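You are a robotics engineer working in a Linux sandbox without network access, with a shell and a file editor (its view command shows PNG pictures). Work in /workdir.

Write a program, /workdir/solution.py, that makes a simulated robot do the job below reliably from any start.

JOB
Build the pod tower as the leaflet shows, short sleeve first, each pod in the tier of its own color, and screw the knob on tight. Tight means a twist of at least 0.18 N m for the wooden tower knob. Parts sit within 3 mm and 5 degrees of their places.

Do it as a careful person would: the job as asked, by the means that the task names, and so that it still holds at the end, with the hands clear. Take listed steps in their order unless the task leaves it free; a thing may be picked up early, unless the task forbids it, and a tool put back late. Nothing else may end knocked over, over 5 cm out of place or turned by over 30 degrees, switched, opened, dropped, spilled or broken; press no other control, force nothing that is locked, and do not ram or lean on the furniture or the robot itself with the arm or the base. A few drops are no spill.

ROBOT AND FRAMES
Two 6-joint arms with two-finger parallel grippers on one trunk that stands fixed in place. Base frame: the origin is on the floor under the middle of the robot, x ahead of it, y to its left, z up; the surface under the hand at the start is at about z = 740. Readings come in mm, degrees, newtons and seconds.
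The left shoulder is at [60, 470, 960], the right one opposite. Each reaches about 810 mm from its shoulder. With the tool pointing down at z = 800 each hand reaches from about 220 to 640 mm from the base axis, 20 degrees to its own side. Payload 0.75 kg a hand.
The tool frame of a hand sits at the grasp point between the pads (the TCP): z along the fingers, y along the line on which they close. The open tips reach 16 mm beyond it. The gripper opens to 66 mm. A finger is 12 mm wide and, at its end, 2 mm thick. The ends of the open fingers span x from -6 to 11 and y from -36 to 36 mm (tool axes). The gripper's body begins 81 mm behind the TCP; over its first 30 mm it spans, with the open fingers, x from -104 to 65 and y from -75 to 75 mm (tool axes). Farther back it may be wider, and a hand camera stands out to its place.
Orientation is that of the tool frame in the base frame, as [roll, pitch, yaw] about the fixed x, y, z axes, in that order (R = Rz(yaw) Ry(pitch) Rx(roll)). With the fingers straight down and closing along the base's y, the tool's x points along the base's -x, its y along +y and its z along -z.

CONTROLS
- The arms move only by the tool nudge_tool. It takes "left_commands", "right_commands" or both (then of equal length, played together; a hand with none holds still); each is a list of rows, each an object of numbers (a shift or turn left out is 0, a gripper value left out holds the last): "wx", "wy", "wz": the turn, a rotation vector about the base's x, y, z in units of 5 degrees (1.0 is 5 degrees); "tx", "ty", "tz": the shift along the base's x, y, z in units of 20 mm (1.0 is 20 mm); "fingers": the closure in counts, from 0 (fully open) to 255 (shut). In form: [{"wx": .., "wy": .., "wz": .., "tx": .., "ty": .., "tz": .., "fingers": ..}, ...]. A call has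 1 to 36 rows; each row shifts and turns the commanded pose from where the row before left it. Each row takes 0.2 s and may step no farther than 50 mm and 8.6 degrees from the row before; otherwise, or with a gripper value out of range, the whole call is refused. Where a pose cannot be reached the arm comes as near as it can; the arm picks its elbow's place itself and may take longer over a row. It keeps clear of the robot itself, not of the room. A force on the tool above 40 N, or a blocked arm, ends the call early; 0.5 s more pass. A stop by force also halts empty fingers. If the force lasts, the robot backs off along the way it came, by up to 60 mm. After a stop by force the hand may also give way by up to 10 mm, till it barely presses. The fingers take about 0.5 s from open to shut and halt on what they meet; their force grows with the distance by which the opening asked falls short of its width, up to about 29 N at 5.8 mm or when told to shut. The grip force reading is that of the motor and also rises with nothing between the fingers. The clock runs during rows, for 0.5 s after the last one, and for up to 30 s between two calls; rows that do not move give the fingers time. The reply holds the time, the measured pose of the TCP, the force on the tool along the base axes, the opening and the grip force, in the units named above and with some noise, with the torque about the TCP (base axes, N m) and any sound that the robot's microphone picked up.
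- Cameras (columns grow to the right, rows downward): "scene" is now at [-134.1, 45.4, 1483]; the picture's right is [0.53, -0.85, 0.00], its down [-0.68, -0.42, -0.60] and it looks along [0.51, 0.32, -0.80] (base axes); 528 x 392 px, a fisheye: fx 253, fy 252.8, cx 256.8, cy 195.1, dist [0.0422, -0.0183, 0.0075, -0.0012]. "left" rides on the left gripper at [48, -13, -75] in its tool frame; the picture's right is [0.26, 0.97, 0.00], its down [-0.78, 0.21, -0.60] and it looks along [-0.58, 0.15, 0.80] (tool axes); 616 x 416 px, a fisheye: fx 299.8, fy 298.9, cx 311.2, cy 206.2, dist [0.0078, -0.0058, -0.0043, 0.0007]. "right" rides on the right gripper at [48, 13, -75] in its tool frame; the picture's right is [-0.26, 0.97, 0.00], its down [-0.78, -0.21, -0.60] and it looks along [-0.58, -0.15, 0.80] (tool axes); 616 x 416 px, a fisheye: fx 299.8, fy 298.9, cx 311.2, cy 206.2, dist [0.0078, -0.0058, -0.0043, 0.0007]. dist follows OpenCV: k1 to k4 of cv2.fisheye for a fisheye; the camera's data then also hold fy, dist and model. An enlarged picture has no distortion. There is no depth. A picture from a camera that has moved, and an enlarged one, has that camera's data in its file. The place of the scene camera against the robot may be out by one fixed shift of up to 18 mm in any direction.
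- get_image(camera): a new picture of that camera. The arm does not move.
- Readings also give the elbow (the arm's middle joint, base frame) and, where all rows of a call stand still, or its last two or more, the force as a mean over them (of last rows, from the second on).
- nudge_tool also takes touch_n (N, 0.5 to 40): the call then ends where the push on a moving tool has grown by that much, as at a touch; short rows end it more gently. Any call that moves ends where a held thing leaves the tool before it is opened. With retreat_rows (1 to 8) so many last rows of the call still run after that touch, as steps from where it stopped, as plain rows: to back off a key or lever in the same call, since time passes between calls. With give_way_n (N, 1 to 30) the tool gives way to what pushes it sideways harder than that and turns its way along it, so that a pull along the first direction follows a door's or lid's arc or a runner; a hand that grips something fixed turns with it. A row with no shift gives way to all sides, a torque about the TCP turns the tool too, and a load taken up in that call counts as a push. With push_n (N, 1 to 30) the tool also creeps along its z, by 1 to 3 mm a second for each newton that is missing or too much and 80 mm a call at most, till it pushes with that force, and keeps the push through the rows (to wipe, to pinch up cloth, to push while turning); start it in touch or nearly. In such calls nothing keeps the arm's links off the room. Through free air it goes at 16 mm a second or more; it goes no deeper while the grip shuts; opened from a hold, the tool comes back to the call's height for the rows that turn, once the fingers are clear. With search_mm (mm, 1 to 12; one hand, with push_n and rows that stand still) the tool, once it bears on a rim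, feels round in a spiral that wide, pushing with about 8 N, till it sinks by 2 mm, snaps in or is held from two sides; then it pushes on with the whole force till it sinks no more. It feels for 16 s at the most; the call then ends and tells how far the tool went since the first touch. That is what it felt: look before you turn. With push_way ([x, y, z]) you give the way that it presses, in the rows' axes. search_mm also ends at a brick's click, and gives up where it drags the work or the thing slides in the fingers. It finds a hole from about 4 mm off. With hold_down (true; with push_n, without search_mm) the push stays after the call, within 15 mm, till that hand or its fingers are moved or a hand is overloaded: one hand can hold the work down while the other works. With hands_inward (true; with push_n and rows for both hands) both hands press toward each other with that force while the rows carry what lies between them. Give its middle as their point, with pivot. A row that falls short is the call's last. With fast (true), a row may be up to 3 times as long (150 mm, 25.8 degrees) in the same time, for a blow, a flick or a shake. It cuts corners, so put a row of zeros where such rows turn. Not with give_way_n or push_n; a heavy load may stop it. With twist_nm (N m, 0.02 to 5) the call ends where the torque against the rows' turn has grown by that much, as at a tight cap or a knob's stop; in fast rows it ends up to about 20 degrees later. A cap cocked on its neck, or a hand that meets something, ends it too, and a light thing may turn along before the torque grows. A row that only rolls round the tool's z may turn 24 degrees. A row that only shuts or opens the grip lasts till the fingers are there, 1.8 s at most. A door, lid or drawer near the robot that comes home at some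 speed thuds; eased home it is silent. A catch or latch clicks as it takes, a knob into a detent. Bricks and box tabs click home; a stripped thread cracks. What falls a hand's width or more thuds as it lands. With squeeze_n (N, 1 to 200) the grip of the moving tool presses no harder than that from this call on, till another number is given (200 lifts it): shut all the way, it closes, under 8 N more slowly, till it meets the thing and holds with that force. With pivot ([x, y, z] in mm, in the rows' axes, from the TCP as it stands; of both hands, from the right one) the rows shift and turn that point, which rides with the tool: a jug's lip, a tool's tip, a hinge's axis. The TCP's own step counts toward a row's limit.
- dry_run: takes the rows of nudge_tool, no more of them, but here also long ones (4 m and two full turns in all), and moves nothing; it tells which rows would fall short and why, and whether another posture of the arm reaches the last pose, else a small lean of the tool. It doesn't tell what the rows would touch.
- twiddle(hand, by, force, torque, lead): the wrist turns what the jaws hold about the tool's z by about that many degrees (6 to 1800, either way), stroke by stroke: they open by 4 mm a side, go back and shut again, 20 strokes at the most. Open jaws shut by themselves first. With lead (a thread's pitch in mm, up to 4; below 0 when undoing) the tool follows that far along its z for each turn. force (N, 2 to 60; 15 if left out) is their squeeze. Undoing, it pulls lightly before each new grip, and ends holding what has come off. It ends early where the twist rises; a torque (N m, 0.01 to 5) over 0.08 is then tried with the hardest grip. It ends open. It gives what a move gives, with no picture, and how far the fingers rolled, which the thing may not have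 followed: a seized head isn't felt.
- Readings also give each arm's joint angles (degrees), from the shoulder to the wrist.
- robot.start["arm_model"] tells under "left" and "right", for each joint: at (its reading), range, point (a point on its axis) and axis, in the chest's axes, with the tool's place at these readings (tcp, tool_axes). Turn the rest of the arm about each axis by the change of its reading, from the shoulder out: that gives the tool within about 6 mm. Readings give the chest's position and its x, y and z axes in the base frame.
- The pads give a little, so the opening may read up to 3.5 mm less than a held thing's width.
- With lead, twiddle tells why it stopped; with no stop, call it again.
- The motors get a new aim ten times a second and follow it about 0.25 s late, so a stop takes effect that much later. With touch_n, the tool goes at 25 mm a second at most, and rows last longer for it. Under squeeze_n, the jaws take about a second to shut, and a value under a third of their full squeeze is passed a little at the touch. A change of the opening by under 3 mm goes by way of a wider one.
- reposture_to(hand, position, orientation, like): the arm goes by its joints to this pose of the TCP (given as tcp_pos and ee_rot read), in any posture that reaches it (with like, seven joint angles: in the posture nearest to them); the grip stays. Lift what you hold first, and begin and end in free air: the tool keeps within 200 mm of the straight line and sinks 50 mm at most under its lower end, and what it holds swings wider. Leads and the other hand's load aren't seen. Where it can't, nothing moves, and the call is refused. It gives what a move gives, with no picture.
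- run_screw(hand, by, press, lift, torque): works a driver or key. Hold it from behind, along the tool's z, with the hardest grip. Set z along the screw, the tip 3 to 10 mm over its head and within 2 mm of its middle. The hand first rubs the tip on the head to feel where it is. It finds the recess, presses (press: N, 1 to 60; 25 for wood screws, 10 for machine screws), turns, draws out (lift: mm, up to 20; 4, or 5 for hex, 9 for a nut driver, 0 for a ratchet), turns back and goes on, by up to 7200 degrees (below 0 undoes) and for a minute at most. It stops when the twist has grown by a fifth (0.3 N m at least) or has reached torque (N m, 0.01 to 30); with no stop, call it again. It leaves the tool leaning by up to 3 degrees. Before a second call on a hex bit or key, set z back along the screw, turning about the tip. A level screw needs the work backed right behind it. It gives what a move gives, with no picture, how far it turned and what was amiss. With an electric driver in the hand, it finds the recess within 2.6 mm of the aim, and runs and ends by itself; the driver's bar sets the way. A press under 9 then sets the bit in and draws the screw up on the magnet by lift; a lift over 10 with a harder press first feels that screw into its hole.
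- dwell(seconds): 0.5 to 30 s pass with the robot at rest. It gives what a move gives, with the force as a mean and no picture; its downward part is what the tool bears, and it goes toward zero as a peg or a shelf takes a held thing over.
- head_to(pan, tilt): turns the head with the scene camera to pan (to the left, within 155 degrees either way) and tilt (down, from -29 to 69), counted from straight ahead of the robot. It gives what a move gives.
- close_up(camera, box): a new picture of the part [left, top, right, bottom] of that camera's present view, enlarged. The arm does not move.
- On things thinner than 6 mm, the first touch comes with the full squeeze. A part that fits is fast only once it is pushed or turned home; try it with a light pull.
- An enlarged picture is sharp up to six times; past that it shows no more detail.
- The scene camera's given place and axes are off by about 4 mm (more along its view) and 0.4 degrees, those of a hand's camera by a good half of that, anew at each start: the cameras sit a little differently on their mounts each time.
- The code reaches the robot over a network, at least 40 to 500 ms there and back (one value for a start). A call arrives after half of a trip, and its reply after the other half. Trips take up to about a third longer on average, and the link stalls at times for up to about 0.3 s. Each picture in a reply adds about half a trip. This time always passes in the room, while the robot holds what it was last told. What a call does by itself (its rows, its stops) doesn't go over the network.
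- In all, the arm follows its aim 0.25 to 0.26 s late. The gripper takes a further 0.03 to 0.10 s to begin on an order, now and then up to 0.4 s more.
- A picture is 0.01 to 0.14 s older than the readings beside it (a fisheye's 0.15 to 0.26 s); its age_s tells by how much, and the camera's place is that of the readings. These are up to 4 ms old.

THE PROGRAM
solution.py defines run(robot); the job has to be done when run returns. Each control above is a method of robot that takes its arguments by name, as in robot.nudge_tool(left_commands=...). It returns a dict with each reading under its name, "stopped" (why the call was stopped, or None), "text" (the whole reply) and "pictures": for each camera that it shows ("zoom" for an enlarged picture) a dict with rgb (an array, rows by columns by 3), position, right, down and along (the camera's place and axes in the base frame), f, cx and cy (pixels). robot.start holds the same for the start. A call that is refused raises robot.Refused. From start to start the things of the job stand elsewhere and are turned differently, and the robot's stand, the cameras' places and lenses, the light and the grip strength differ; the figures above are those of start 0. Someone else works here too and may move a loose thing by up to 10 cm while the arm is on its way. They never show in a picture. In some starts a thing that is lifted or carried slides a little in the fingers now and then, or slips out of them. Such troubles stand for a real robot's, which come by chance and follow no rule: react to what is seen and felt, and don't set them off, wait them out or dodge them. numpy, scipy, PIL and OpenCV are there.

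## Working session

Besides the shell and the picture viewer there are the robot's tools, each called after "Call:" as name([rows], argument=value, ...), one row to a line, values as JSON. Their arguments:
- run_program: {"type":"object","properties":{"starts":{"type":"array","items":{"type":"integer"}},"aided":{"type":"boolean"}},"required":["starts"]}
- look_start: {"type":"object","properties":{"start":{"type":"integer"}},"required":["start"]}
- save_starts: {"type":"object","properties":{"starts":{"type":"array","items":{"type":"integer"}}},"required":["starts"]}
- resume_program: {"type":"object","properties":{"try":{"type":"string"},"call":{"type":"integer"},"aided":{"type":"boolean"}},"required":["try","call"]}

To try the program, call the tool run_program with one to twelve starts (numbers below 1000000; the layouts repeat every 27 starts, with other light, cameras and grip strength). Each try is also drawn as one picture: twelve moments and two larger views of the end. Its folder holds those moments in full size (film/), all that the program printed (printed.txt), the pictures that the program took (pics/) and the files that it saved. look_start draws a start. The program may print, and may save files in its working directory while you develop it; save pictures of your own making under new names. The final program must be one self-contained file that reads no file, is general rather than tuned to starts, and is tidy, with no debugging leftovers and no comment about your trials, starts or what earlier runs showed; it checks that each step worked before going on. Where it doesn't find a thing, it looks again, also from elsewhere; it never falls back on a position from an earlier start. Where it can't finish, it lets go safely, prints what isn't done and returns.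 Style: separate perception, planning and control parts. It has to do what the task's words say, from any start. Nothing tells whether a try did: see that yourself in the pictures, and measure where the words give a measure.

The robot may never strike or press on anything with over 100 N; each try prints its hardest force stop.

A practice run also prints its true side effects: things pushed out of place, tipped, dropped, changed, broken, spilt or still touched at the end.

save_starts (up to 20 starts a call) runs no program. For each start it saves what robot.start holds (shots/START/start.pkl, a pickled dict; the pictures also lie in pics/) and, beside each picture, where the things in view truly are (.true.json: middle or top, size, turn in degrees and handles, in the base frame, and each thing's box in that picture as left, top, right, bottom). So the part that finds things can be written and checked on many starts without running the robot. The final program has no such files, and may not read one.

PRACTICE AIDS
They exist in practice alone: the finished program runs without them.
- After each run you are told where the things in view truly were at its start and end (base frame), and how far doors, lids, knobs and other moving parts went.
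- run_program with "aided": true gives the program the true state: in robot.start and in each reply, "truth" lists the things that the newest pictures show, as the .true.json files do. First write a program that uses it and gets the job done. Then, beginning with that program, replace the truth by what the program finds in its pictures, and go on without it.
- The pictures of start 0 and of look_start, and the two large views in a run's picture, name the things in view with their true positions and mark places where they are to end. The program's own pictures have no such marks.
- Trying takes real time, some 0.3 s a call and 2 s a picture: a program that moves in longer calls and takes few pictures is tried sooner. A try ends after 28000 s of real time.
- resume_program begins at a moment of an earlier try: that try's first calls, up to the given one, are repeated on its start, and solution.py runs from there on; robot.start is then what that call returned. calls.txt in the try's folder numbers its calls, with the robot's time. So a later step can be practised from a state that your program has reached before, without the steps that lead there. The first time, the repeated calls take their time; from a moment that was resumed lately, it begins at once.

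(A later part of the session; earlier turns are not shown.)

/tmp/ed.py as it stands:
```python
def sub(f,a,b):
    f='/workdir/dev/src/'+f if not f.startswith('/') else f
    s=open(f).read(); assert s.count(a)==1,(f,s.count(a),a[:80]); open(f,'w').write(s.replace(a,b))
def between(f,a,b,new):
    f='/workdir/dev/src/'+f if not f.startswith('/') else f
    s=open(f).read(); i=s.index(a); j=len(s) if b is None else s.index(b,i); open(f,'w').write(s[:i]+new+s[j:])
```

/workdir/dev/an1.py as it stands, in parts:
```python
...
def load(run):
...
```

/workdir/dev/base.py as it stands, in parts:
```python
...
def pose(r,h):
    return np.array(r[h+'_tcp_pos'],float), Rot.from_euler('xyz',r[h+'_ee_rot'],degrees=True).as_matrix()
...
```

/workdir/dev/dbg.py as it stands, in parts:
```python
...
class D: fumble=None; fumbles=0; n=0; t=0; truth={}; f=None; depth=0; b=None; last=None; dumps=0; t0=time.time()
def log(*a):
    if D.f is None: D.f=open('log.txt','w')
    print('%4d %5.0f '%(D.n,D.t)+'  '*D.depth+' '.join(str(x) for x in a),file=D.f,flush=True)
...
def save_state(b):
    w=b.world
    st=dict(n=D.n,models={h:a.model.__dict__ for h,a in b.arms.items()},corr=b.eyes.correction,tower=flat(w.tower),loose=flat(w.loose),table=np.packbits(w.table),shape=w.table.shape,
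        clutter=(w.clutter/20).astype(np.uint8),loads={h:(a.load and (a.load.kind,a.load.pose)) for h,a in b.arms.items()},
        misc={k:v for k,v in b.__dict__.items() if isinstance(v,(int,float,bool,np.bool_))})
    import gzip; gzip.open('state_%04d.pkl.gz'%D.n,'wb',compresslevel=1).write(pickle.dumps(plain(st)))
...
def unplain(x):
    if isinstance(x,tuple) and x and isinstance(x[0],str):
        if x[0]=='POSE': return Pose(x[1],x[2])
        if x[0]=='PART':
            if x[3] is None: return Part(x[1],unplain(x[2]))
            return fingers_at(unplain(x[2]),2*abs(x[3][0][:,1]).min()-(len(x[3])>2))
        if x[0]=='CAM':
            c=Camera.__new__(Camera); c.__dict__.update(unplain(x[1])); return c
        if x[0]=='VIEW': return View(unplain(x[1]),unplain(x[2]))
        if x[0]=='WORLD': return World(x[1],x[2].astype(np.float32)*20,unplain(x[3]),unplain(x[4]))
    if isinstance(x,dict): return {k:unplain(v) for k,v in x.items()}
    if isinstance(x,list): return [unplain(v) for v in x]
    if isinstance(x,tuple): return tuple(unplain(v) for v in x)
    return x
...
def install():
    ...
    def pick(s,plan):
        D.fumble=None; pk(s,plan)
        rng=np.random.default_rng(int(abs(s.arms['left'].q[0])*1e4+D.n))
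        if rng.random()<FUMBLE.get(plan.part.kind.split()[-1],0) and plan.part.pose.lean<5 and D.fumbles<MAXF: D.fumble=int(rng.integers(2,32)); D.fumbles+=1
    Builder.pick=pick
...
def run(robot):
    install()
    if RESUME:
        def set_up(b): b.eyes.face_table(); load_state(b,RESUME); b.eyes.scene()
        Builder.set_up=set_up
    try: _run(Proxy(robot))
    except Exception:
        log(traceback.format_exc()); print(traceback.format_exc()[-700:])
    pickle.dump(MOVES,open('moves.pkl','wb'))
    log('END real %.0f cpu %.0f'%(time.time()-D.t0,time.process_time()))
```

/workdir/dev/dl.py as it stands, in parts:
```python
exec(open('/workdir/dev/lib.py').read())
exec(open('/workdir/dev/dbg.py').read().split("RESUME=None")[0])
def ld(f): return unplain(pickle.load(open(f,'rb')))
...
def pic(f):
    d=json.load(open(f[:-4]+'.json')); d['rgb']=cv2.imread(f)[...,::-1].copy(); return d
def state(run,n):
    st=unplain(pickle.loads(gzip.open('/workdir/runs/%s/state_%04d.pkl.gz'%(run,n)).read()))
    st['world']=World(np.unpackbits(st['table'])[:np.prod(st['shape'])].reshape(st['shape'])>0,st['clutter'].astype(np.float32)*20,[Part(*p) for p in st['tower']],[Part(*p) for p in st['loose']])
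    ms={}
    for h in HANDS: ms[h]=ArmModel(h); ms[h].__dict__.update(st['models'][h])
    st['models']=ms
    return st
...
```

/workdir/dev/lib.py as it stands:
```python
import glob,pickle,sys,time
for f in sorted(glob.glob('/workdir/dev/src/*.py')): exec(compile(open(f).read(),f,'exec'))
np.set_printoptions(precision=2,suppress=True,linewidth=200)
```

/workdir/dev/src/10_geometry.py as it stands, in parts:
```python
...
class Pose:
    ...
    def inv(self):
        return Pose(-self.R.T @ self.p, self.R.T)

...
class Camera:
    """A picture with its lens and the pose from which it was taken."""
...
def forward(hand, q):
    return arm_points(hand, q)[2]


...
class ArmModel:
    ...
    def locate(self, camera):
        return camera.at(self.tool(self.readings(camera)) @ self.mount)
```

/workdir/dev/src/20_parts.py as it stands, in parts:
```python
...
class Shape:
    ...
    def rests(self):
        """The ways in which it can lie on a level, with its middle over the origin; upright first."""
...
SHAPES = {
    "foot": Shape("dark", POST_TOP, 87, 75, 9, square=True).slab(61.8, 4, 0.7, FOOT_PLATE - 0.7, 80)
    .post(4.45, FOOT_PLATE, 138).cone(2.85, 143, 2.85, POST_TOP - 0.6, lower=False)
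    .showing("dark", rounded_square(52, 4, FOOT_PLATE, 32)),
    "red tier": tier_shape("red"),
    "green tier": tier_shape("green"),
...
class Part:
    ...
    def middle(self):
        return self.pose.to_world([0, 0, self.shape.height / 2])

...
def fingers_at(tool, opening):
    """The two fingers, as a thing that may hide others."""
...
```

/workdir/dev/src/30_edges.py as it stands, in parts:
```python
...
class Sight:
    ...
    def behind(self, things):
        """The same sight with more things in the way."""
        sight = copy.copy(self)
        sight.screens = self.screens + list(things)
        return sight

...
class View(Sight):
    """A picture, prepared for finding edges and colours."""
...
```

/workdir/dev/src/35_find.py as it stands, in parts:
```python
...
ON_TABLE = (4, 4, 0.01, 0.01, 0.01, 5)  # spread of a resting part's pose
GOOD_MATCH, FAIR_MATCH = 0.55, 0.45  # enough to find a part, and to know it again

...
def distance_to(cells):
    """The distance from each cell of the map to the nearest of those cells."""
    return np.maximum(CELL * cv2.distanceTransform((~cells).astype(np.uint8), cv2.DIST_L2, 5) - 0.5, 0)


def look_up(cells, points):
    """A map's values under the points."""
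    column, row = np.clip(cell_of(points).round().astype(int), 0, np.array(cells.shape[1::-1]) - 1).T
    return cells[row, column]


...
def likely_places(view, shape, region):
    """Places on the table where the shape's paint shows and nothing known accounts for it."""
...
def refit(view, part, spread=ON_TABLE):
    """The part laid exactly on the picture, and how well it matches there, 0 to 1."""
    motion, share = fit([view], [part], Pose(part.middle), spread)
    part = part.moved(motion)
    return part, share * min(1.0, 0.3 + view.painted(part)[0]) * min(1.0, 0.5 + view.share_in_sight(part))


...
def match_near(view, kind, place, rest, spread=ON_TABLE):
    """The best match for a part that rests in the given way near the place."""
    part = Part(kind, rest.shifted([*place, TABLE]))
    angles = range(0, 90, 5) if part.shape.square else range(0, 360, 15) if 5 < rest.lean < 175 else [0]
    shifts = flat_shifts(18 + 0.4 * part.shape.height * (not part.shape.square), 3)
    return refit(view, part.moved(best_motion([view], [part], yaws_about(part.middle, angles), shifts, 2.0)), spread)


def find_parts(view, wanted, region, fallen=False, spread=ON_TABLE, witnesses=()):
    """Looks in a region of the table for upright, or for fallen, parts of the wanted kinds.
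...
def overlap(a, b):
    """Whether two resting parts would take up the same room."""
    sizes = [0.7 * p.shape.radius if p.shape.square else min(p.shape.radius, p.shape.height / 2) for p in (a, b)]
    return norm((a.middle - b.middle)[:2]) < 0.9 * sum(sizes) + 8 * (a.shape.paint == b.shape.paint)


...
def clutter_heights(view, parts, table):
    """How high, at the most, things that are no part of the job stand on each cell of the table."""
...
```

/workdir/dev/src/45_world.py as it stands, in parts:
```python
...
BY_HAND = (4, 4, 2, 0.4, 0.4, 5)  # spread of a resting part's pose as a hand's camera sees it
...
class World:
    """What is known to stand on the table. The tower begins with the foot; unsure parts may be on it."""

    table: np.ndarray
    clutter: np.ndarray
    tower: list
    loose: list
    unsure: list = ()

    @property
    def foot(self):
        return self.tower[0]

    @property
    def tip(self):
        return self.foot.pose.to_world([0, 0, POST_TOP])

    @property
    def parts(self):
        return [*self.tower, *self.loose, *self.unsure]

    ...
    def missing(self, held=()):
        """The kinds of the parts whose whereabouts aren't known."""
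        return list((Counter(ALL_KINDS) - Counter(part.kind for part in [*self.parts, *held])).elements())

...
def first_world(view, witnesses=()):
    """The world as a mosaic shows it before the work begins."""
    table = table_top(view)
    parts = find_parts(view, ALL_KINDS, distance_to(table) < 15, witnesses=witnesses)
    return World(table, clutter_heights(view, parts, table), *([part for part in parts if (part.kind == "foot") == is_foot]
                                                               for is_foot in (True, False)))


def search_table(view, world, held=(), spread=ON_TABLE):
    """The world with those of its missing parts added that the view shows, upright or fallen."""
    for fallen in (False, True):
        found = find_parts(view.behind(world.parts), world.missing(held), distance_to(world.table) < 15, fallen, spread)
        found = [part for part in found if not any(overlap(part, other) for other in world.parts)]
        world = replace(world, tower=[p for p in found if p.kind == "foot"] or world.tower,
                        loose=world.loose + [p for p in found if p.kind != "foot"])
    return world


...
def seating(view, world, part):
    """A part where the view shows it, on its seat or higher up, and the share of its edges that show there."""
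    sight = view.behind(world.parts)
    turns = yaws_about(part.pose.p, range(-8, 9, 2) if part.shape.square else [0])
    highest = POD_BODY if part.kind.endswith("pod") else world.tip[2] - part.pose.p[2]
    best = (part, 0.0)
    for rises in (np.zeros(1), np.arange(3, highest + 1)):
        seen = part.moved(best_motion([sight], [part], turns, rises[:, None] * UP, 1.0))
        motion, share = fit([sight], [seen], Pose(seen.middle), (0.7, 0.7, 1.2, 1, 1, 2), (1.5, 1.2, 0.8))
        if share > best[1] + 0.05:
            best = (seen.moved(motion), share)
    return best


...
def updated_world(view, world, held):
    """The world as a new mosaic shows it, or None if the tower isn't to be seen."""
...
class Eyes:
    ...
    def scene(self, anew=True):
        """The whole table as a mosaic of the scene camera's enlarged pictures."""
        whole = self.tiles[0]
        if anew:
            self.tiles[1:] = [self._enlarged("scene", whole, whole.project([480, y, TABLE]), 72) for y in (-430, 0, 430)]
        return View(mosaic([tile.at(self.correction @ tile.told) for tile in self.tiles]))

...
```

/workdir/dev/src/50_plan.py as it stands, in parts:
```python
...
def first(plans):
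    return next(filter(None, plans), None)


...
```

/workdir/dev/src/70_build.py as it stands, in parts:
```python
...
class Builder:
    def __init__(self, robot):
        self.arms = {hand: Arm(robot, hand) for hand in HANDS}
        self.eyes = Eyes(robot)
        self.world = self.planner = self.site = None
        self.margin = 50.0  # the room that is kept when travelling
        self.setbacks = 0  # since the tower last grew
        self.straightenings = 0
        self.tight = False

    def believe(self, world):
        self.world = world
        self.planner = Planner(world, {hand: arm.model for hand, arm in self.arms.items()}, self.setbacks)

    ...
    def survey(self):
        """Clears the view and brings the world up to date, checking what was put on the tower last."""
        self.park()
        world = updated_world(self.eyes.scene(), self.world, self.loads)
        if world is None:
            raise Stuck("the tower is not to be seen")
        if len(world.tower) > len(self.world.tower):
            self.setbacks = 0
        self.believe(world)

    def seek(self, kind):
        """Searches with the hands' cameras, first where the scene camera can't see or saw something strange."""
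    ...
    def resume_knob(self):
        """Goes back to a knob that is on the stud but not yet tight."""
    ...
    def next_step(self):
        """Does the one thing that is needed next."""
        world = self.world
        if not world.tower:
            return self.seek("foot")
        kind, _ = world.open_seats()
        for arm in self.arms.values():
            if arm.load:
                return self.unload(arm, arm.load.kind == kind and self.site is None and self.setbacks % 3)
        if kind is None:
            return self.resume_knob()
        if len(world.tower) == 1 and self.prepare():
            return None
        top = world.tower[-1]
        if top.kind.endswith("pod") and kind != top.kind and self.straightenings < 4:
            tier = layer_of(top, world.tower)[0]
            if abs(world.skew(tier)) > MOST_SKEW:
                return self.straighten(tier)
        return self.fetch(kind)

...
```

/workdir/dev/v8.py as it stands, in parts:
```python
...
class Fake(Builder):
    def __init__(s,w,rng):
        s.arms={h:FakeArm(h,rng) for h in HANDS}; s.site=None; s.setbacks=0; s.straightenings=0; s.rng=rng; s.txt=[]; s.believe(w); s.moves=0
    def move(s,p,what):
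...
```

View /tmp/o.png

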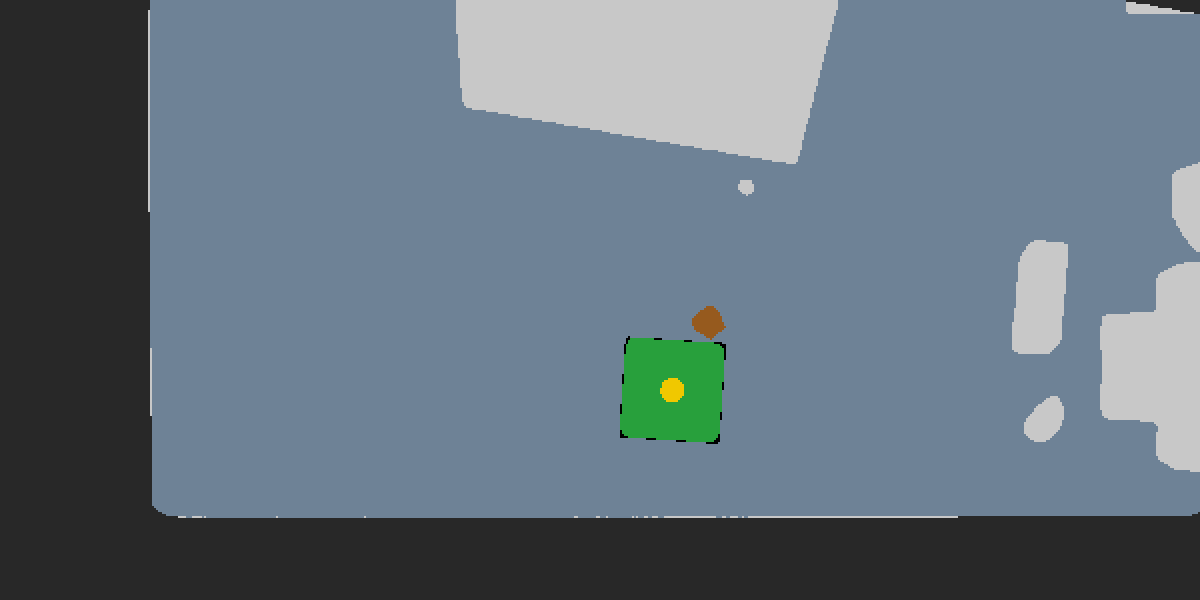

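```bash
cd /workdir; cat > /tmp/a.py <<'E'
exec(open('/workdir/dev/dl.py').read())
run='027_start15'; st=state(run,561); w=st['world']; ims=[]
fs=sorted(glob.glob('runs/%s/pics/*_right.png'%run),key=lambda f:int(os.path.basename(f).split('_')[0]))[-22:]
for f in fs:
    cam=st['models']['right'].locate(Camera(pic(f))); v=View(cam,[fingers_at(cam.pose@st['models']['right'].mount.inv(),66)]).behind(w.parts)
    out=[]; sets=[]
    for place in likely_places(v,SHAPES['knob'],distance_to(w.table)<15):
        part,m=max((match_near(v,'knob',place,r,BY_HAND) for r in SHAPES['knob'].rests()),key=lambda o:o[1])
        if m>0.42: out.append('%s lean %.0f %.2f'%(part.middle[:2].round(),part.pose.lean,m)); sets.append(([part],(0,255,255)))
    print(os.path.basename(f),out)
E
python /tmp/a.py
```

```text
533_right.png ['[ 401. -419.] lean 135 0.85']
539_right.png []
541_right.png []
547_right.png []
550_right.png []
556_right.png []
558_right.png ['[ 402. -418.] lean 135 0.73']
564_right.png ['[ 401. -419.] lean 135 0.83']
571_right.png []
573_right.png []
579_right.png []
581_right.png []
587_right.png []
589_right.png ['[ 401. -418.] lean 135 0.75']
596_right.png ['[ 401. -419.] lean 135 0.82']
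602_right.png []
604_right.png []
610_right.png []
612_right.png []
619_right.png []
621_right.png ['[ 401. -418.] lean 135 0.76', '[ 366. -549.] lean 180 0.59']
625_right.png []
```

```bash
cd /workdir; python - <<'E'
exec(open('/tmp/ed.py').read())
sub('45_world.py','''    """What is known to stand on the table. The tower begins with the foot; unsure parts may be on it."""

    table: np.ndarray
    clutter: np.ndarray
    tower: list
    loose: list
    unsure: list = ()
''','''    """What is known to stand on the table. The tower begins with the foot; unsure parts may be on it.

    Clutter is the height of whatever else stands there, and strangers marks where that stood at first.
    """

    table: np.ndarray
    clutter: np.ndarray
    strangers: np.ndarray
    tower: list
    loose: list
    unsure: list = ()
''')
between('45_world.py','''    return World(table, clutter_heights''','def search_table','''    clutter, feet = clutter_heights(view, parts, table), [part for part in parts if part.kind == "foot"]
    return World(table, clutter, clutter > 0, feet, [part for part in parts if part not in feet])


''')
sub('45_world.py','''        found = find_parts(view.behind(world.parts), world.missing(held), distance_to(world.table) < 15, fallen, spread)
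        found = [part for part in found if not any(overlap(part, other) for other in world.parts)]
''','''        sight = view.behind(world.parts)
        found = [part for part in find_parts(sight, world.missing(held), distance_to(world.table) < 15, fallen, spread)
                 if not any(overlap(part, other) for other in world.parts)
                 and (not look_up(world.strangers, part.middle) or refit(sight, part, spread)[1] > SURE_MATCH)]
''')
sub('35_find.py','GOOD_MATCH, FAIR_MATCH = 0.55, 0.45  # enough to find a part, and to know it again','SURE_MATCH, GOOD_MATCH, FAIR_MATCH = 0.7, 0.55, 0.45  # enough to be sure of a part, to find it, and to know it again')
sub('70_build.py','''        if kind is None:
            return self.resume_knob()
''','''        if kind is None:
            return self.resume_knob()
        if unsought := set(world.missing()) - self.sought:
            self.sought |= {min(unsought)}
            return self.seek(min(unsought))
''')
sub('70_build.py','''        self.straightenings = 0
''','''        self.sought = set()  # the missing kinds that have been searched for
        self.straightenings = 0
''')
sub('70_build.py','''            self.setbacks = 0
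        self.believe(world)''','''            self.setbacks = 0
        self.sought &= set(world.missing())
        self.believe(world)''')
sub('70_build.py','''        world = updated_world(self.eyes.scene(), self.world, self.loads)
        if world is None:''','''        world = first(updated_world(self.eyes.scene(), self.world, self.loads) for _ in range(3))
        if world is None:''')
d='/workdir/dev/dbg.py'
sub(d,"return World(x[1],x[2].astype(np.float32)*20,unplain","return World(x[1],x[2].astype(np.float32)*20,x[2]>0,unplain")
sub(d,"st['clutter'].astype(np.float32)*20,[Part","st['clutter'].astype(np.float32)*20,st.get('strangers',st['clutter']>0),[Part")
sub(d,"        clutter=(w.clutter/20)","        strangers=w.strangers,truth=D.truth,clutter=(w.clutter/20)")
sub('/workdir/dev/dl.py',"st['clutter'].astype(np.float32)*20,[Part","st['clutter'].astype(np.float32)*20,st.get('strangers',st['clutter']>0),[Part")
sub('/workdir/dev/v8.py',"s.site=None;","s.site=None; s.sought=set();")
sub(d,"rng.integers(2,32)","rng.integers(2,45)")
sub(d,"    log('END real %.0f cpu %.0f'%(time.time()-D.t0,time.process_time()))","    import resource; log('END real %.0f cpu %.0f mem %d'%(time.time()-D.t0,time.process_time(),resource.getrusage(0).ru_maxrss//1024))")
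E
./mk.sh "FUMBLE={'pod':0.3,'sleeve':0.5,'tier':0.5,'knob':0.6,'ferrule':0.6};MAXF=6;LIMIT=2600"
```

```text
2421 solution.py
```

Call:
run_program(starts=[24,25,2,4,7,8,10], aided=true)

```text
start 24: the program ran to its end; ended at 178 s after 67 calls; force stops 0; side effects: none; picture: runs/029_start24/film.png
truly, at the start (base frame, mm): pod tower foot middle [543.0, 30.0, 824.0], turned -86.0 degrees; short spacer sleeve middle [657.0, 43.0, 754.0], turned 34.0 degrees; red tower tier middle [659.0, 212.0, 752.0], turned 39.0 degrees; dark roast pod middle [575.0, 351.0, 762.0], turned -20.0 degrees; dark roast pod middle [392.0, -276.0, 762.0], turned 56.0 degrees; dark roast pod middle [423.0, 127.0, 762.0], turned 169.0 degrees; dark roast pod middle [408.0, 276.0, 762.0], turned 154.0 degrees; long spacer sleeve middle [360.0, 125.0, 767.0], turned 165.0 degrees; green tower tier middle [644.0, -164.0, 752.0], turned 52.0 degrees; decaf pod middle [462.0, -102.0, 762.0], turned 97.0 degrees; decaf pod middle [485.0, 458.0, 762.0], turned -72.0 degrees; decaf pod middle [487.0, 296.0, 762.0], turned -81.0 degrees; decaf pod middle [489.0, -357.0, 762.0], turned 114.0 degrees; brass ferrule middle [398.0, -17.0, 746.0], turned -128.0 degrees; wooden tower knob middle [468.0, 197.0, 757.0], turned 123.0 degrees
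truly, at the end (base frame, mm): pod tower foot middle [543.0, 30.0, 824.0], turned -86.0 degrees; short spacer sleeve middle [657.0, 43.0, 754.0], turned 34.0 degrees; red tower tier middle [659.0, 212.0, 752.0], turned 39.0 degrees; dark roast pod middle [575.0, 351.0, 762.0], turned -20.0 degrees; dark roast pod middle [392.0, -276.0, 762.0], turned 56.0 degrees; dark roast pod middle [423.0, 127.0, 762.0], turned 169.0 degrees; dark roast pod middle [408.0, 276.0, 762.0], turned 154.0 degrees; long spacer sleeve middle [360.0, 125.0, 767.0], turned 165.0 degrees; green tower tier middle [644.0, -164.0, 752.0], turned 52.0 degrees; decaf pod middle [481.0, -241.0, 762.0], turned -22.0 degrees; decaf pod middle [485.0, 458.0, 762.0], turned -72.0 degrees; decaf pod middle [487.0, 296.0, 762.0], turned -81.0 degrees; decaf pod middle [489.0, -357.0, 762.0], turned 114.0 degrees; brass ferrule middle [398.0, -17.0, 746.0], turned -128.0 degrees; wooden tower knob middle [468.0, 197.0, 757.0], turned 123.0 degrees; whole shallot middle [422.0, -451.0, 755.0], turned -20.0 degrees
Stopped: the rows must be a list of 1 to 36 entries. Not done: short sleeve, red tier, red pod, long sleeve, green tier, green pod, ferrule, knob, tightening the knob.

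start 25: the program ran to its end; ended at 653 s after 224 calls; force stops 0; side effects: none; picture: runs/029_start25/film.png
truly, at the start (base frame, mm): pod tower foot middle [543.0, 150.0, 824.0], turned 164.0 degrees; short spacer sleeve middle [423.0, 296.0, 754.0], turned 153.0 degrees; red tower tier middle [567.0, 309.0, 752.0], turned -94.0 degrees; dark roast pod middle [651.0, 428.0, 762.0], turned 38.0 degrees; dark roast pod middle [354.0, -17.0, 762.0], turned 77.0 degrees; dark roast pod middle [454.0, 22.0, 762.0], turned -162.0 degrees; dark roast pod middle [330.0, 424.0, 762.0], turned -138.0 degrees; long spacer sleeve middle [341.0, 200.0, 767.0], turned -40.0 degrees; green tower tier middle [601.0, -20.0, 752.0], turned 91.0 degrees; decaf pod middle [545.0, -132.0, 762.0], turned -50.0 degrees; decaf pod middle [354.0, 329.0, 762.0], turned 134.0 degrees; decaf pod middle [458.0, 409.0, 762.0], turned -172.0 degrees; decaf pod middle [569.0, -211.0, 762.0], turned -96.0 degrees; brass ferrule middle [405.0, 152.0, 746.0], turned 108.0 degrees; wooden tower knob middle [348.0, 108.0, 757.0], turned 28.0 degrees; whole shallot middle [372.0, -351.0, 755.0], turned -20.0 degrees
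truly, at the end (base frame, mm): pod tower foot middle [385.0, 119.0, 824.0], turned 167.0 degrees; short spacer sleeve middle [383.0, 84.0, 768.0], turned 65.0 degrees; red tower tier middle [567.0, 309.0, 752.0], turned -94.0 degrees; dark roast pod middle [651.0, 428.0, 762.0], turned 38.0 degrees; dark roast pod middle [354.0, -17.0, 762.0], turned 77.0 degrees; dark roast pod middle [399.0, -101.0, 762.0], turned -42.0 degrees; dark roast pod middle [330.0, 424.0, 762.0], turned -138.0 degrees; long spacer sleeve middle [403.0, 477.0, 767.0], turned -69.0 degrees; green tower tier middle [545.0, 586.0, 752.0], turned 45.0 degrees; decaf pod middle [545.0, -132.0, 762.0], turned -50.0 degrees; decaf pod middle [354.0, 329.0, 762.0], turned 134.0 degrees; decaf pod middle [458.0, 409.0, 762.0], turned -172.0 degrees; decaf pod middle [569.0, -211.0, 762.0], turned -96.0 degrees; brass ferrule middle [543.0, 438.0, 746.0], turned -178.0 degrees; wooden tower knob middle [321.0, 259.0, 757.0], turned -32.0 degrees; brown mailer left front ear middle [343.0, -534.0, 741.0], turned to -0.0 degrees (shut 90.0, open 0.0)
truly, parts that move: brown mailer left front ear turns from 90 (shut) to 0 (open) degrees: -0 at the start, -0 to -0 on the way, -0 at the end
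Setback: the green tier slipped out of the fingers.
Setback: the short sleeve slipped out of the fingers.
Setback: the short sleeve slipped out of the fingers.
Setback: the short sleeve is no longer where it was.
Setback: the short sleeve is no longer where it was.
Setback: the short sleeve is no longer where it was.
Setback: found no way to move the short sleeve.
Setback: found no way to move the short sleeve.
Stopped: found no way to move the short sleeve. Not done: short sleeve, red tier, red pod, long sleeve, green tier, green pod, ferrule, knob, tightening the knob.

start 2: the simulator could not run this start; take another

start 4: the program ran to its end; ended at 1512 s after 712 calls; force stops 0; side effects: none; picture: runs/029_start4/film.png
truly, at the start (base frame, mm): pod tower foot middle [490.0, -8.0, 824.0], turned -88.0 degrees; short spacer sleeve middle [411.0, -118.0, 754.0], turned 171.0 degrees; red tower tier middle [598.0, 205.0, 752.0], turned 148.0 degrees; dark roast pod middle [539.0, 378.0, 762.0], turned 178.0 degrees; dark roast pod middle [416.0, -284.0, 762.0], turned 88.0 degrees; dark roast pod middle [568.0, -114.0, 762.0], turned -5.0 degrees; dark roast pod middle [332.0, 191.0, 762.0], turned -48.0 degrees; long spacer sleeve middle [315.0, 10.0, 767.0], turned -33.0 degrees; green tower tier middle [547.0, -307.0, 752.0], turned -157.0 degrees; decaf pod middle [330.0, -215.0, 762.0], turned -117.0 degrees; decaf pod middle [443.0, 319.0, 762.0], turned 39.0 degrees; decaf pod middle [608.0, 2.0, 762.0], turned -65.0 degrees; decaf pod middle [397.0, -351.0, 762.0], turned 11.0 degrees; brass ferrule middle [363.0, -48.0, 746.0], turned -102.0 degrees; wooden tower knob middle [455.0, 199.0, 757.0], turned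 30.0 degrees; whole shallot middle [372.0, -501.0, 755.0], turned -20.0 degrees
truly, at the end (base frame, mm): pod tower foot middle [416.0, 95.0, 824.0], turned -99.0 degrees; red tower tier middle [416.0, 95.0, 794.0], turned 78.0 degrees; dark roast pod middle [457.0, 121.0, 782.0], turned 160.0 degrees; dark roast pod middle [442.0, 54.0, 782.0], turned -89.0 degrees; dark roast pod middle [376.0, 69.0, 782.0], turned -23.0 degrees; dark roast pod middle [390.0, 135.0, 782.0], turned 67.0 degrees; long spacer sleeve middle [417.0, 94.0, 833.0], turned -135.0 degrees; green tower tier middle [462.0, -142.0, 752.0], turned 29.0 degrees; decaf pod middle [330.0, -215.0, 762.0], turned -117.0 degrees; decaf pod middle [443.0, 319.0, 762.0], turned 39.0 degrees; decaf pod middle [608.0, 2.0, 762.0], turned -65.0 degrees; decaf pod middle [397.0, -351.0, 762.0], turned 11.0 degrees; brass ferrule middle [363.0, -48.0, 746.0], turned -102.0 degrees; wooden tower knob middle [405.0, 237.0, 757.0], turned -1.0 degrees; whole shallot middle [372.0, -501.0, 755.0], turned -20.0 degrees; brown mailer left front ear middle [343.0, -684.0, 741.0], turned to -0.0 degrees (shut 90.0, open 0.0)
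truly, parts that move: brown mailer left front ear turns from 90 (shut) to 0 (open) degrees: -0 at the start, -0 to -0 on the way, -0 at the end
Setback: the short sleeve slipped out of the fingers.
Setback: the red pod slipped out of the fingers.
Setback: could not seat the red pod as it now lies in the fingers.
Setback: could not grip the red pod.
Setback: the long sleeve slipped out of the fingers.
Stopped: the rows must be a list of 1 to 36 entries. Not done: green tier, green pod, ferrule, knob, tightening the knob.

start 7: the program ran to its end; ended at 691 s after 201 calls; force stops 0; side effects: none; picture: runs/029_start7/film.png
truly, at the start (base frame, mm): pod tower foot middle [460.0, -7.0, 824.0], turned -85.0 degrees; short spacer sleeve middle [313.0, -242.0, 754.0], turned 152.0 degrees; red tower tier middle [443.0, 187.0, 752.0], turned -65.0 degrees; dark roast pod middle [338.0, -121.0, 762.0], turned 81.0 degrees; dark roast pod middle [334.0, -320.0, 762.0], turned -124.0 degrees; dark roast pod middle [550.0, -148.0, 762.0], turned 86.0 degrees; dark roast pod middle [445.0, 399.0, 762.0], turned 21.0 degrees; long spacer sleeve middle [270.0, 284.0, 767.0], turned -24.0 degrees; green tower tier middle [452.0, -346.0, 752.0], turned 8.0 degrees; decaf pod middle [300.0, 37.0, 762.0], turned -80.0 degrees; decaf pod middle [498.0, 325.0, 762.0], turned -88.0 degrees; decaf pod middle [342.0, 326.0, 762.0], turned 2.0 degrees; decaf pod middle [458.0, -145.0, 762.0], turned -174.0 degrees; brass ferrule middle [280.0, 171.0, 746.0], turned 164.0 degrees; wooden tower knob middle [579.0, 49.0, 757.0], turned 33.0 degrees; rosemary carton middle [470.0, -495.0, 751.0], turned -5.0 degrees
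truly, at the end (base frame, mm): pod tower foot middle [344.0, -26.0, 824.0], turned -89.0 degrees; short spacer sleeve middle [404.0, -333.0, 756.0], turned -135.0 degrees; red tower tier middle [443.0, 187.0, 752.0], turned -65.0 degrees; dark roast pod middle [338.0, -121.0, 762.0], turned 81.0 degrees; dark roast pod middle [334.0, -320.0, 762.0], turned -124.0 degrees; dark roast pod middle [549.0, -190.0, 761.0], turned 6.0 degrees; dark roast pod middle [445.0, 399.0, 762.0], turned 21.0 degrees; long spacer sleeve middle [270.0, 284.0, 767.0], turned -24.0 degrees; green tower tier middle [452.0, -346.0, 752.0], turned 8.0 degrees; decaf pod middle [383.0, -212.0, 762.0], turned 160.0 degrees; decaf pod middle [498.0, 325.0, 762.0], turned -88.0 degrees; decaf pod middle [342.0, 326.0, 762.0], turned 2.0 degrees; decaf pod middle [458.0, -145.0, 762.0], turned -174.0 degrees; brass ferrule middle [280.0, 171.0, 746.0], turned 164.0 degrees; wooden tower knob middle [572.0, -130.0, 755.0], turned 33.0 degrees; whole shallot middle [322.0, -501.0, 755.0], turned -20.0 degrees
Setback: the knob slipped out of the fingers.
Setback: the short sleeve slipped out of the fingers.
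Setback: the short sleeve is no longer where it was.
Setback: the short sleeve is no longer where it was.
Setback: the short sleeve is no longer where it was.
Setback: the short sleeve is no longer where it was.
Setback: the short sleeve is no longer where it was.
Setback: the short sleeve is no longer where it was.
Stopped: the short sleeve is no longer where it was. Not done: short sleeve, red tier, red pod, long sleeve, green tier, green pod, ferrule, knob, tightening the knob.

start 8: the simulator could not run this start; take another

start 10: the simulator could not run this start; take another
```

```bash
cd /workdir; for s in 2 8 10; do ls runs/029_start$s | head -5; tail -3 runs/029_start$s/log.txt runs/027_start$s/log.txt | cut -c1-200; cat runs/029_start$s/printed.txt | tail -3; done; grep -h END runs/029_*/log.txt
```

```text
pics
printed.txt
solution.py
pics
printed.txt
solution.py
pics
printed.txt
solution.py
  66   178 END real 815 cpu 82 mem 879
 224   644 END real 1387 cpu 160 mem 826
 711  1512 END real 2474 cpu 203 mem 854
 201   691 END real 1427 cpu 222 mem 826tail: option used in invalid context -- 3
tail: option used in invalid context -- 3
tail: option used in invalid context -- 3
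```

```bash
cd /workdir; for s in 25 7 4; do echo == $s; grep "FUMBLE\|survey\|seek\|SETBACK\|plan_\|sight_part" runs/029_start$s/log.txt | grep -A4 "FUMBLE" | grep -v "slipped\|^--" | sed 's/| foot err[^|]*//' | cut -c1-230; done; tail -12 runs/029_start7/log.txt | cut -c1-200
```

```text
== 25
 154   414   STOP FUMBLE at [ 540.4  592.3 1065.3]
 158   419 survey  => tower 1 loose 14 missing [] 
 161   434   sight_part short sleeve@[419.5 296.7 740. ] => 0.75 moved [ 0.6  0.6 -0.7] err [-2.9  1.2 -0.7] 
 166   446   STOP FUMBLE at [424.5 288.5 904.1]
 170   453 survey  => tower 1 loose 14 missing [] 
 173   468   sight_part short sleeve@[423.1 294.3 740. ] => 0.80 moved [ 0.4  1.1 -0.9] err [-3.5  1.5 -0.9] 
 181   488   STOP FUMBLE at [375.2  78.  959.2]
 185   494 survey  => tower 1 loose 14 missing [] | BAD [('short sleeve', 'err [-144.4 -203.4  -17.5] lean 90.0/0')] | FALLEN short sleeve@[ 243.8 -106.5  750.5] lean 90 (4s)
 188   510   sight_part short sleeve@[ 243.8 -106.5  750.5] => 0.05 moved [ -7.9 -10.8  -0. ] err [-152.2 -214.4  -17.5] lean 90.0/0 
 188   510   SETBACK the short sleeve is no longer where it was
== 7
  96   257   STOP FUMBLE at [ 549.7 -146.2  864.1]
 100   262 survey  => tower 1 loose 12 missing ['red pod', 'knob'] | TRUE knob [([572.0, -130.0, 755.0], 71)] | TRUE red pod [([549.0, -190.0, 761.0], 77)] (10s)
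 100   262 seek knob
 109   313 survey  => tower 1 loose 14 missing [] | FALLEN red pod@[ 553.2 -177.7  755.4] lean 75 | FALLEN knob@[ 565.2 -122.6  749.8] lean 72 
== 4
 399   831   STOP FUMBLE at [411.5 -35.4 900. ]
 403   836 survey  => tower 1 loose 14 missing [] | FALLEN short sleeve@[ 464.2 -181.9  750.5] lean 90 (4s)
 406   849   sight_part short sleeve@[ 464.2 -181.9  750.5] => 0.66 moved [ 4.3  0.9 -0.6] err [-0.6  3.1 -0.1] lean 90.0/90 
 434   899 survey  => tower 2 loose 13 missing [] 
 469   975   STOP FUMBLE at [ 433.3 -181.9  913.9]
 473   980 survey  => tower 3 loose 12 missing [] | FALLEN red pod@[ 354.7 -119.7  784. ] lean 180 (3s)
 476   992   sight_part red pod@[532.7 382.8 740. ] => 0.77 moved [0.4 0.2 0.9] err [-5.8  4.9  0.9] 
 498  1028 survey  => tower 4 loose 11 missing [] | FALLEN red pod@[ 354.7 -119.7  784. ] lean 180 
 618  1294   STOP FUMBLE at [432.3 116.3 986.8]
 623  1303 survey  => tower 7 loose 7 missing ['long sleeve'] | TRUE long sleeve [([447.0, 197.0, 750.0], 90)] (5s)
 623  1303 seek long sleeve
 632  1345 survey  => tower 7 loose 8 missing [] | FALLEN long sleeve@[450.1 174.5 749.9] lean 90 
 185   622 pick T(short sleeve@[ 209.  -196.6  750.8] tilt35 cost2.2 Pl(right post [343.6 -30.4 754. ] rel6))
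 188   632   sight_part short sleeve@[ 209.  -196.6  750.8] => 0.04 moved [-9.1 -2.5 -0. ] err [-198.3  146.5   -5.2] lean 90.0/90 
 188   632   SETBACK the short sleeve is no longer where it was
 192   638 survey  => tower 1 loose 13 missing ['short sleeve'] | foot err [-0.4 -4.4 -0. ] yaw -1.0 skews [] | TRUE short sleeve [([404.0, -333.0, 756.0], 90)] | FALLEN red pod@[ 553.1 -177.7  755.4]
 192   638 choose_site  => Site([343.6 -30.4 740. ] None []) 
 192   638   plan_standing  => None 
 192   638 plan_nearing  => None (2s)
 192   638 seek short sleeve
 197   674 pick T(short sleeve@[ 215.3 -168.9  749.5] tilt35 cost2.6 Pl(left post [343.6 -30.4 782. ] rel6))
 200   683   sight_part short sleeve@[ 215.3 -168.9  749.5] => 0.11 moved [-2.9  9.2 -0. ] err [-197.1  160.4   -6.5] lean 90.0/90 
 200   683   SETBACK the short sleeve is no longer where it was
 201   691 END real 1427 cpu 222 mem 826
```

```bash
cd /workdir; for s in 2 8 10; do cat runs/029_start$s/printed.txt | tail -n 3; ls runs/029_start$s/pics | wc -l; done; awk '$1<400' runs/029_start4/log.txt | grep "plan_\|drag\|SETB\|choose\|seek" | cut -c1-170 | head -50
```

```text
48
52
46
  49   142 choose_site  => Site([415.  90. 740.] right []) 
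  49   142 drag Site([415.  90. 740.] right [])
  64   175 choose_site  => Site([415.  90. 740.] right []) 
  64   175 drag Site([415.  90. 740.] right [])
  78   204 choose_site  => Site([415.  90. 740.] right []) 
  78   204 drag Site([415.  90. 740.] right [])
  92   233 choose_site  => Site([415.  90. 740.] right []) 
  92   233 drag Site([415.  90. 740.] right [])
 106   261 choose_site  => Site([415.  90. 740.] right []) 
 106   261 drag Site([415.  90. 740.] right [])
 124   292 choose_site  => Site([415.  90. 740.] right []) 
 124   292 drag Site([415.  90. 740.] right [])
 138   320 choose_site  => Site([415.  90. 740.] right []) 
 138   320 drag Site([415.  90. 740.] right [])
 152   347 choose_site  => Site([415.  90. 740.] right []) 
 152   347 drag Site([415.  90. 740.] right [])
 166   374 choose_site  => Site([415.  90. 740.] right []) 
 166   374 drag Site([415.  90. 740.] right [])
 180   401 choose_site  => Site([415.  90. 740.] right []) 
 180   401 drag Site([415.  90. 740.] right [])
 194   428 choose_site  => Site([415.  90. 740.] right []) 
 194   428 drag Site([415.  90. 740.] right [])
 208   456 choose_site  => Site([415.  90. 740.] right []) 
 208   456 drag Site([415.  90. 740.] right [])
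 223   484 choose_site  => Site([415.  90. 740.] right []) 
 223   484 drag Site([415.  90. 740.] right [])
 237   512 choose_site  => Site([415.  90. 740.] right []) 
 237   512 drag Site([415.  90. 740.] right [])
 252   541 choose_site  => Site([415.  90. 740.] right []) 
 252   541 drag Site([415.  90. 740.] right [])
 266   568 choose_site  => Site([415.  90. 740.] right []) 
 266   568 drag Site([415.  90. 740.] right [])
 280   598 choose_site  => Site([415.  90. 740.] right []) 
 280   598 drag Site([415.  90. 740.] right [])
 294   625 choose_site  => Site([415.  90. 740.] right []) 
 294   625 drag Site([415.  90. 740.] right [])
 308   653 choose_site  => Site([415.  90. 740.] right []) 
 308   653 drag Site([415.  90. 740.] right [])
 322   679 choose_site  => Site([415.  90. 740.] right []) 
 322   679 drag Site([415.  90. 740.] right [])
 339   709 choose_site  => Site([415.  90. 740.] right []) 
 339   709 drag Site([415.  90. 740.] right [])
 358   741 choose_site  => Site([415.  90. 740.] left []) 
 358   741 drag Site([415.  90. 740.] left [])
 372   768 choose_site  => Site([411.6  97.2 740. ] None []) 
 372   768 plan_nearing  => T(knob@[450.3 202.4 740. ] tilt0 cost0.1 Pl(left table [400. 240. 740.] rel0)) 
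 391   806 choose_site  => Site([411.6  97.3 740. ] None []) 
 399   831   SETBACK the short sleeve slipped out of the fingers
```

```bash
cd /workdir; for s in 029_start2 029_start8 029_start10 027_start2 027_start8 027_start10 027_start4 027_start7 027_start12; do echo $s $(ls runs/$s/pics | grep png | tail -n 5); done; ls runs/029_start4/pics | grep png | sed -n '18,30p' | tr '\n' ' '; awk '$1>=49 && $1<=106' runs/029_start4/log.txt | cut -c1-170;  awk '$1>=322 && $1<=372' runs/029_start4/log.txt | cut -c1-170
```

```text
029_start2 051_right.png 054_right.png 057_right.png 059_right.png 063_right.png
029_start8 062_right.png 064_right.png 067_zoom.png 068_zoom.png 069_zoom.png
029_start10 048_right.png 054_right.png 058_right.png 061_right.png 065_right.png
027_start2 045_right.png 048_right.png 050_right.png 053_right.png 056_right.png
027_start8 038_left.png 042_right.png 045_right.png 049_right.png 052_right.png
027_start10 048_right.png 054_right.png 058_right.png 061_right.png 065_right.png
027_start4 058_right.png 060_right.png 064_zoom.png 065_zoom.png 066_zoom.png
027_start7 036_left.png 043_right.png 046_right.png 050_right.png 053_right.png
027_start12 042_right.png 045_right.png 051_right.png 054_right.png 057_right.png
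046_right.png 048_right.png 052_right.png 055_right.png 058_right.png 060_right.png 064_zoom.png 065_zoom.png 066_zoom.png 070_right.png 082_zoom.png 083_zoom.png 084_zoom.png   49   142 set_up  => tower 1 loose 14 missing [] | foot err [-3.7  4.1  0. ] yaw 1.0 skews [] (21s)
  49   142 choose_site  => Site([415.  90. 740.] right []) 
  49   142 drag Site([415.  90. 740.] right [])
  52   155   sight_part foot@[486.3  -3.9 740. ] => 0.89 moved [ 0.9  0.1 -1.4] err [-2.6  4.4 -1.4] yaw 1.0 
  55   159   settle  => True miss [ 0.1  0.3 -0.4] 
  56   160   fingers  => 8.8 
  64   175 survey  => tower 1 loose 14 missing [] | foot err [-5.2  3.1  0. ] yaw 1.1 skews [] 
  64   175 choose_site  => Site([415.  90. 740.] right []) 
  64   175 drag Site([415.  90. 740.] right [])
  67   185   sight_part foot@[453.8  68.1 740. ] => 0.84 moved [ 0.7  0.1 -1.8] err [-4.4  3.2 -1.8] yaw 1.1 
  69   189   settle  => True miss [ 0.   0.6 -0.3] 
  70   190   fingers  => 8.8 
  78   204 survey  => tower 1 loose 14 missing [] | foot err [-5.   3.4  0. ] yaw 0.9 skews [] 
  78   204 choose_site  => Site([415.  90. 740.] right []) 
  78   204 drag Site([415.  90. 740.] right [])
  81   214   sight_part foot@[451.   66.4 740. ] => 0.83 moved [ 0.5 -0.3 -2.1] err [-4.3  3.2 -2.1] yaw 1.1 
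  83   218   settle  => True miss [-0.3  0.1  0.1] 
  84   220   fingers  => 8.8 
  92   233 survey  => tower 1 loose 14 missing [] | foot err [-5.   3.4  0. ] yaw 0.9 skews [] 
  92   233 choose_site  => Site([415.  90. 740.] right []) 
  92   233 drag Site([415.  90. 740.] right [])
  95   242   sight_part foot@[451.   66.4 740. ] => 0.86 moved [ 0.5 -0.3 -1.9] err [-4.3  3.2 -1.9] yaw 1.0 
  97   246   settle  => True miss [0.4 0.8 0.3] 
  98   248   fingers  => 8.8 
 106   261 survey  => tower 1 loose 14 missing [] | foot err [-4.7  2.6  0. ] yaw 0.8 skews [] 
 106   261 choose_site  => Site([415.  90. 740.] right []) 
 106   261 drag Site([415.  90. 740.] right [])
 322   679 survey  => tower 1 loose 14 missing [] | foot err [-4.7  2.9 -0. ] yaw 0.7 skews [] 
 322   679 choose_site  => Site([415.  90. 740.] right []) 
 322   679 drag Site([415.  90. 740.] right [])
 325   688   sight_part foot@[451.3  66.9 740. ] => 0.84 moved [ 0.4 -0.2 -2. ] err [-4.1  2.8 -2. ] yaw 0.9 
 330   695   settle  => True miss [-0.2  0.9 -0.2] 
 331   696   fingers  => 8.8 
 339   709 survey  => tower 1 loose 14 missing [] | foot err [-4.7  3.2 -0. ] yaw 0.3 skews [] 
 339   709 choose_site  => Site([415.  90. 740.] right []) 
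 339   709 drag Site([415.  90. 740.] right [])
 342   718   sight_part foot@[449.3  65.2 740. ] => 0.85 moved [ 0.5 -0.  -2. ] err [-4.1  3.3 -2. ] yaw 0.5 
 349   727   settle  => True miss [ 0.2 -0.5 -0.4] 
 350   728   fingers  => 8.8 
 358   741 survey  => tower 1 loose 14 missing [] | foot err [-5.1  3.2 -0. ] yaw 1.0 skews [] 
 358   741 choose_site  => Site([415.  90. 740.] left []) 
 358   741 drag Site([415.  90. 740.] left [])
 361   750   sight_part foot@[446.9  68.2 740. ] => 0.91 moved [ 0.9 -0.  -1. ] err [-4.1  3.2 -1. ] yaw 1.1 
 363   754   settle  => True miss [0.3 0.7 0.4] 
 364   755   fingers  => 8.8 
 372   768 survey  => tower 1 loose 14 missing [] | foot err [-4.4  2.2 -0. ] yaw 1.1 skews [] 
 372   768 choose_site  => Site([411.6  97.2 740. ] None []) 
 372   768 plan_nearing  => T(knob@[450.3 202.4 740. ] tilt0 cost0.1 Pl(left table [400. 240. 740.] rel0)) 
 372   768 pick T(knob@[450.3 202.4 740. ] tilt0 cost0.1 Pl(left table [400. 240. 740.] rel0))
```

```bash
cd /workdir; python - <<E
import pickle,numpy as np
exec(open('/workdir/dev/lib.py').read())
M=pickle.load(open('runs/029_start4/moves.pkl','rb'))
for m in M:
    if m[0] in (57,58,71,72,85,86,87): print(m[0],len(m[3]),'from',m[2],'to',m[3][-1],'got',m[6],'\n    ',forward(m[1],m[2]).p.round(1),forward(m[1],m[3][-1]).p.round(1),forward(m[1],m[6]).p.round(1),'tilt',180-forward(m[1],m[6]).lean,m[10],m[11])
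E
grep -n "NAN" runs/029_start4/log.txt | head -3; sed -n '68,73p' runs/029_start4/calls.txt | cut -c1-200
```

```text
57 21 from [ 37.21  52.48  62.41  44.85  49.51 -83.1 ] to [ 50.57  56.03  55.04  38.92  43.79 -67.05] got [ 45.94  56.27  54.89  38.72  43.83 -67.49] 
     [488.  -10.6 816.9] [410.8  93.4 818.2] [455.3  62.8 816.1] tilt 40.15478300863407 True [0.1, -13.4, 0.7]
58 1 from [ 45.94  56.27  54.89  38.72  43.83 -67.49] to [ 45.94  56.27  54.89  38.72  43.83 -67.49] got [ 45.91  56.33  54.77  38.74  43.98 -67.5 ] 
     [455.3  62.8 816.1] [455.3  62.8 816.1] [455.3  62.8 816.1] tilt 40.15012581753879 True [-4.5, -6.7, 2.7]
71 12 from [ 45.59  56.36  54.74  40.36  44.33 -69.03] to [ 51.28  53.46  60.34  40.07  38.82 -65.77] got [ 46.74  53.46  60.54  39.57  38.08 -66.38] 
     [455.7  63.  817.9] [406.6  91.2 819.3] [452.1  61.2 818. ] tilt 41.01628876643477 True [11.0, 0.3, -3.0]
72 1 from [ 46.74  53.46  60.54  39.57  38.08 -66.38] to [ 46.74  53.46  60.54  39.57  38.08 -66.38] got [ 46.81  53.38  60.71  39.48  37.79 -66.29] 
     [452.1  61.2 818. ] [452.1  61.2 818. ] [452.1  61.3 818. ] tilt 41.03034912834951 True [4.5, 2.8, -1.8]
85 11 from [ 46.    54.7   58.05  40.45  41.65 -68.23] to [ 51.67  52.89  61.45  39.16  37.03 -63.68] got [ 47.03  53.06  61.3   38.74  36.93 -64.97] 
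     [452.7  60.6 817.8] [406.9  91.2 819.1] [452.   61.  817.9] tilt 40.83865094943698 True [9.0, -2.2, -1.9]
86 1 from [ 47.03  53.06  61.3   38.74  36.93 -64.97] to [ 47.03  53.06  61.3   38.74  36.93 -64.97] got [ 47.08  52.92  61.61  38.88  36.55 -65.1 ] 
     [452.   61.  817.9] [452.   61.  817.9] [451.9  61.  818. ] tilt 40.95347452548245 True [3.4, 2.9, -3.6]
68 187.6 s nudge_tool
69 189.3 s nudge_tool
70 190.5 s nudge_tool
71 193.7 s nudge_tool
72 194.8 s nudge_tool
73 196.0 s nudge_tool
```

```bash
cd /workdir; python - <<E
import pickle,numpy as np,re
exec(open('/workdir/dev/lib.py').read())
for r in sorted(glob.glob('runs/02[579]_*/moves.pkl')):
    M=pickle.load(open(r,'rb')); L=[int(l.split()[0]) for l in open(r.replace('moves.pkl','log.txt')) if ' drag ' in l][:2]
    for n in L:
        m=[m for m in M if m[0]>n and m[7]][0]
        a,b,c=(forward(m[1],q).p for q in (m[2],m[3][-1],m[6]))
        print(r[5:16],m[1][0],'shift',(b-a)[:2].round(),'short',(b-c).round(),'dq',(m[3][-1]-m[6]).round(1),'F',m[11])
E
```

```text
025_start1/ r shift [-148.   87.] short [-18.  15.   1.] dq [ 2.9 -0.2 -0.1  0.4  0.  -0.2] F [4.9, -7.8, 0.3]
025_start2/ r shift [-83.  62.] short [-47.  33.   1.] dq [ 5.1  0.1 -0.3 -0.1 -0.6  0.6] F [2.3, -14.4, 3.2]
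025_start2/ l shift [-48.  33.] short [-7. -3.  1.] dq [ 0.8 -0.3  0.2  0.5  0.3  0.2] F [7.8, -8.4, -5.2]
025_start4/ l shift [-79. 108.] short [1. 5. 1.] dq [-0.4 -0.4  0.2 -1.6  0.2  1.2] F [7.6, -8.7, -5.7]
025_start5/ r shift [-192.   95.] short [-39.  24.   1.] dq [ 4.1 -0.1 -0.2  0.8  0.5 -0.5] F [12.0, 4.6, -3.5]
025_start6/ l shift [-151.  100.] short [-6. -1.  1.] dq [ 0.4 -0.5  0.5 -0.9  0.2 -0.1] F [10.1, -6.3, -4.2]
027_start11 l shift [-203.   -2.] short [-20. -15.   2.] dq [ 2.6 -0.4  0.1  1.   0.  -0.9] F [10.4, -3.6, -4.7]
027_start13 l shift [-75. -79.] short [-31. -27.   1.] dq [ 4.6  0.  -0.2 -0.   0.5  0.6] F [5.9, 11.0, 2.8]
027_start14 r shift [-53. -46.] short [-3. -1.  1.] dq [ 0.2 -0.3  0.1  1.2  0.6 -0.6] F [7.6, 9.5, -3.9]
027_start15 r shift [-214.   44.] short [-23.  17.   1.] dq [ 3.4 -0.2  0.   0.9  0.2 -0. ] F [9.6, 1.5, -4.0]
027_start6/ l shift [-151.  101.] short [-6.  0.  0.] dq [ 0.1 -0.5  0.8 -0.   0.5 -1. ] F [9.4, -6.6, -5.4]
027_start9/ l shift [-192.  -28.] short [-29. -18.   1.] dq [ 3.5 -0.4  0.2  1.   0.2 -0.1] F [10.0, -2.9, -4.2]
029_start25 l shift [-181.  -48.] short [-23. -18.   0.] dq [ 3.3 -0.1  0.1 -0.3  0.5  0.3] F [10.7, 3.3, -3.8]
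029_start4/ r shift [-77. 104.] short [-45.  31.   2.] dq [ 4.6 -0.2  0.1  0.2 -0.   0.4] F [0.1, -13.4, 0.7]
029_start4/ r shift [-49.  28.] short [-45.  30.   1.] dq [ 4.5 -0.  -0.2  0.5  0.7  0.6] F [11.0, 0.3, -3.0]
029_start7/ r shift [-144.   -4.] short [-30.  15.   0.] dq [ 3.3 -0.4  0.5 -0.2  0.8  0. ] F [11.2, 4.2, -3.2]
```

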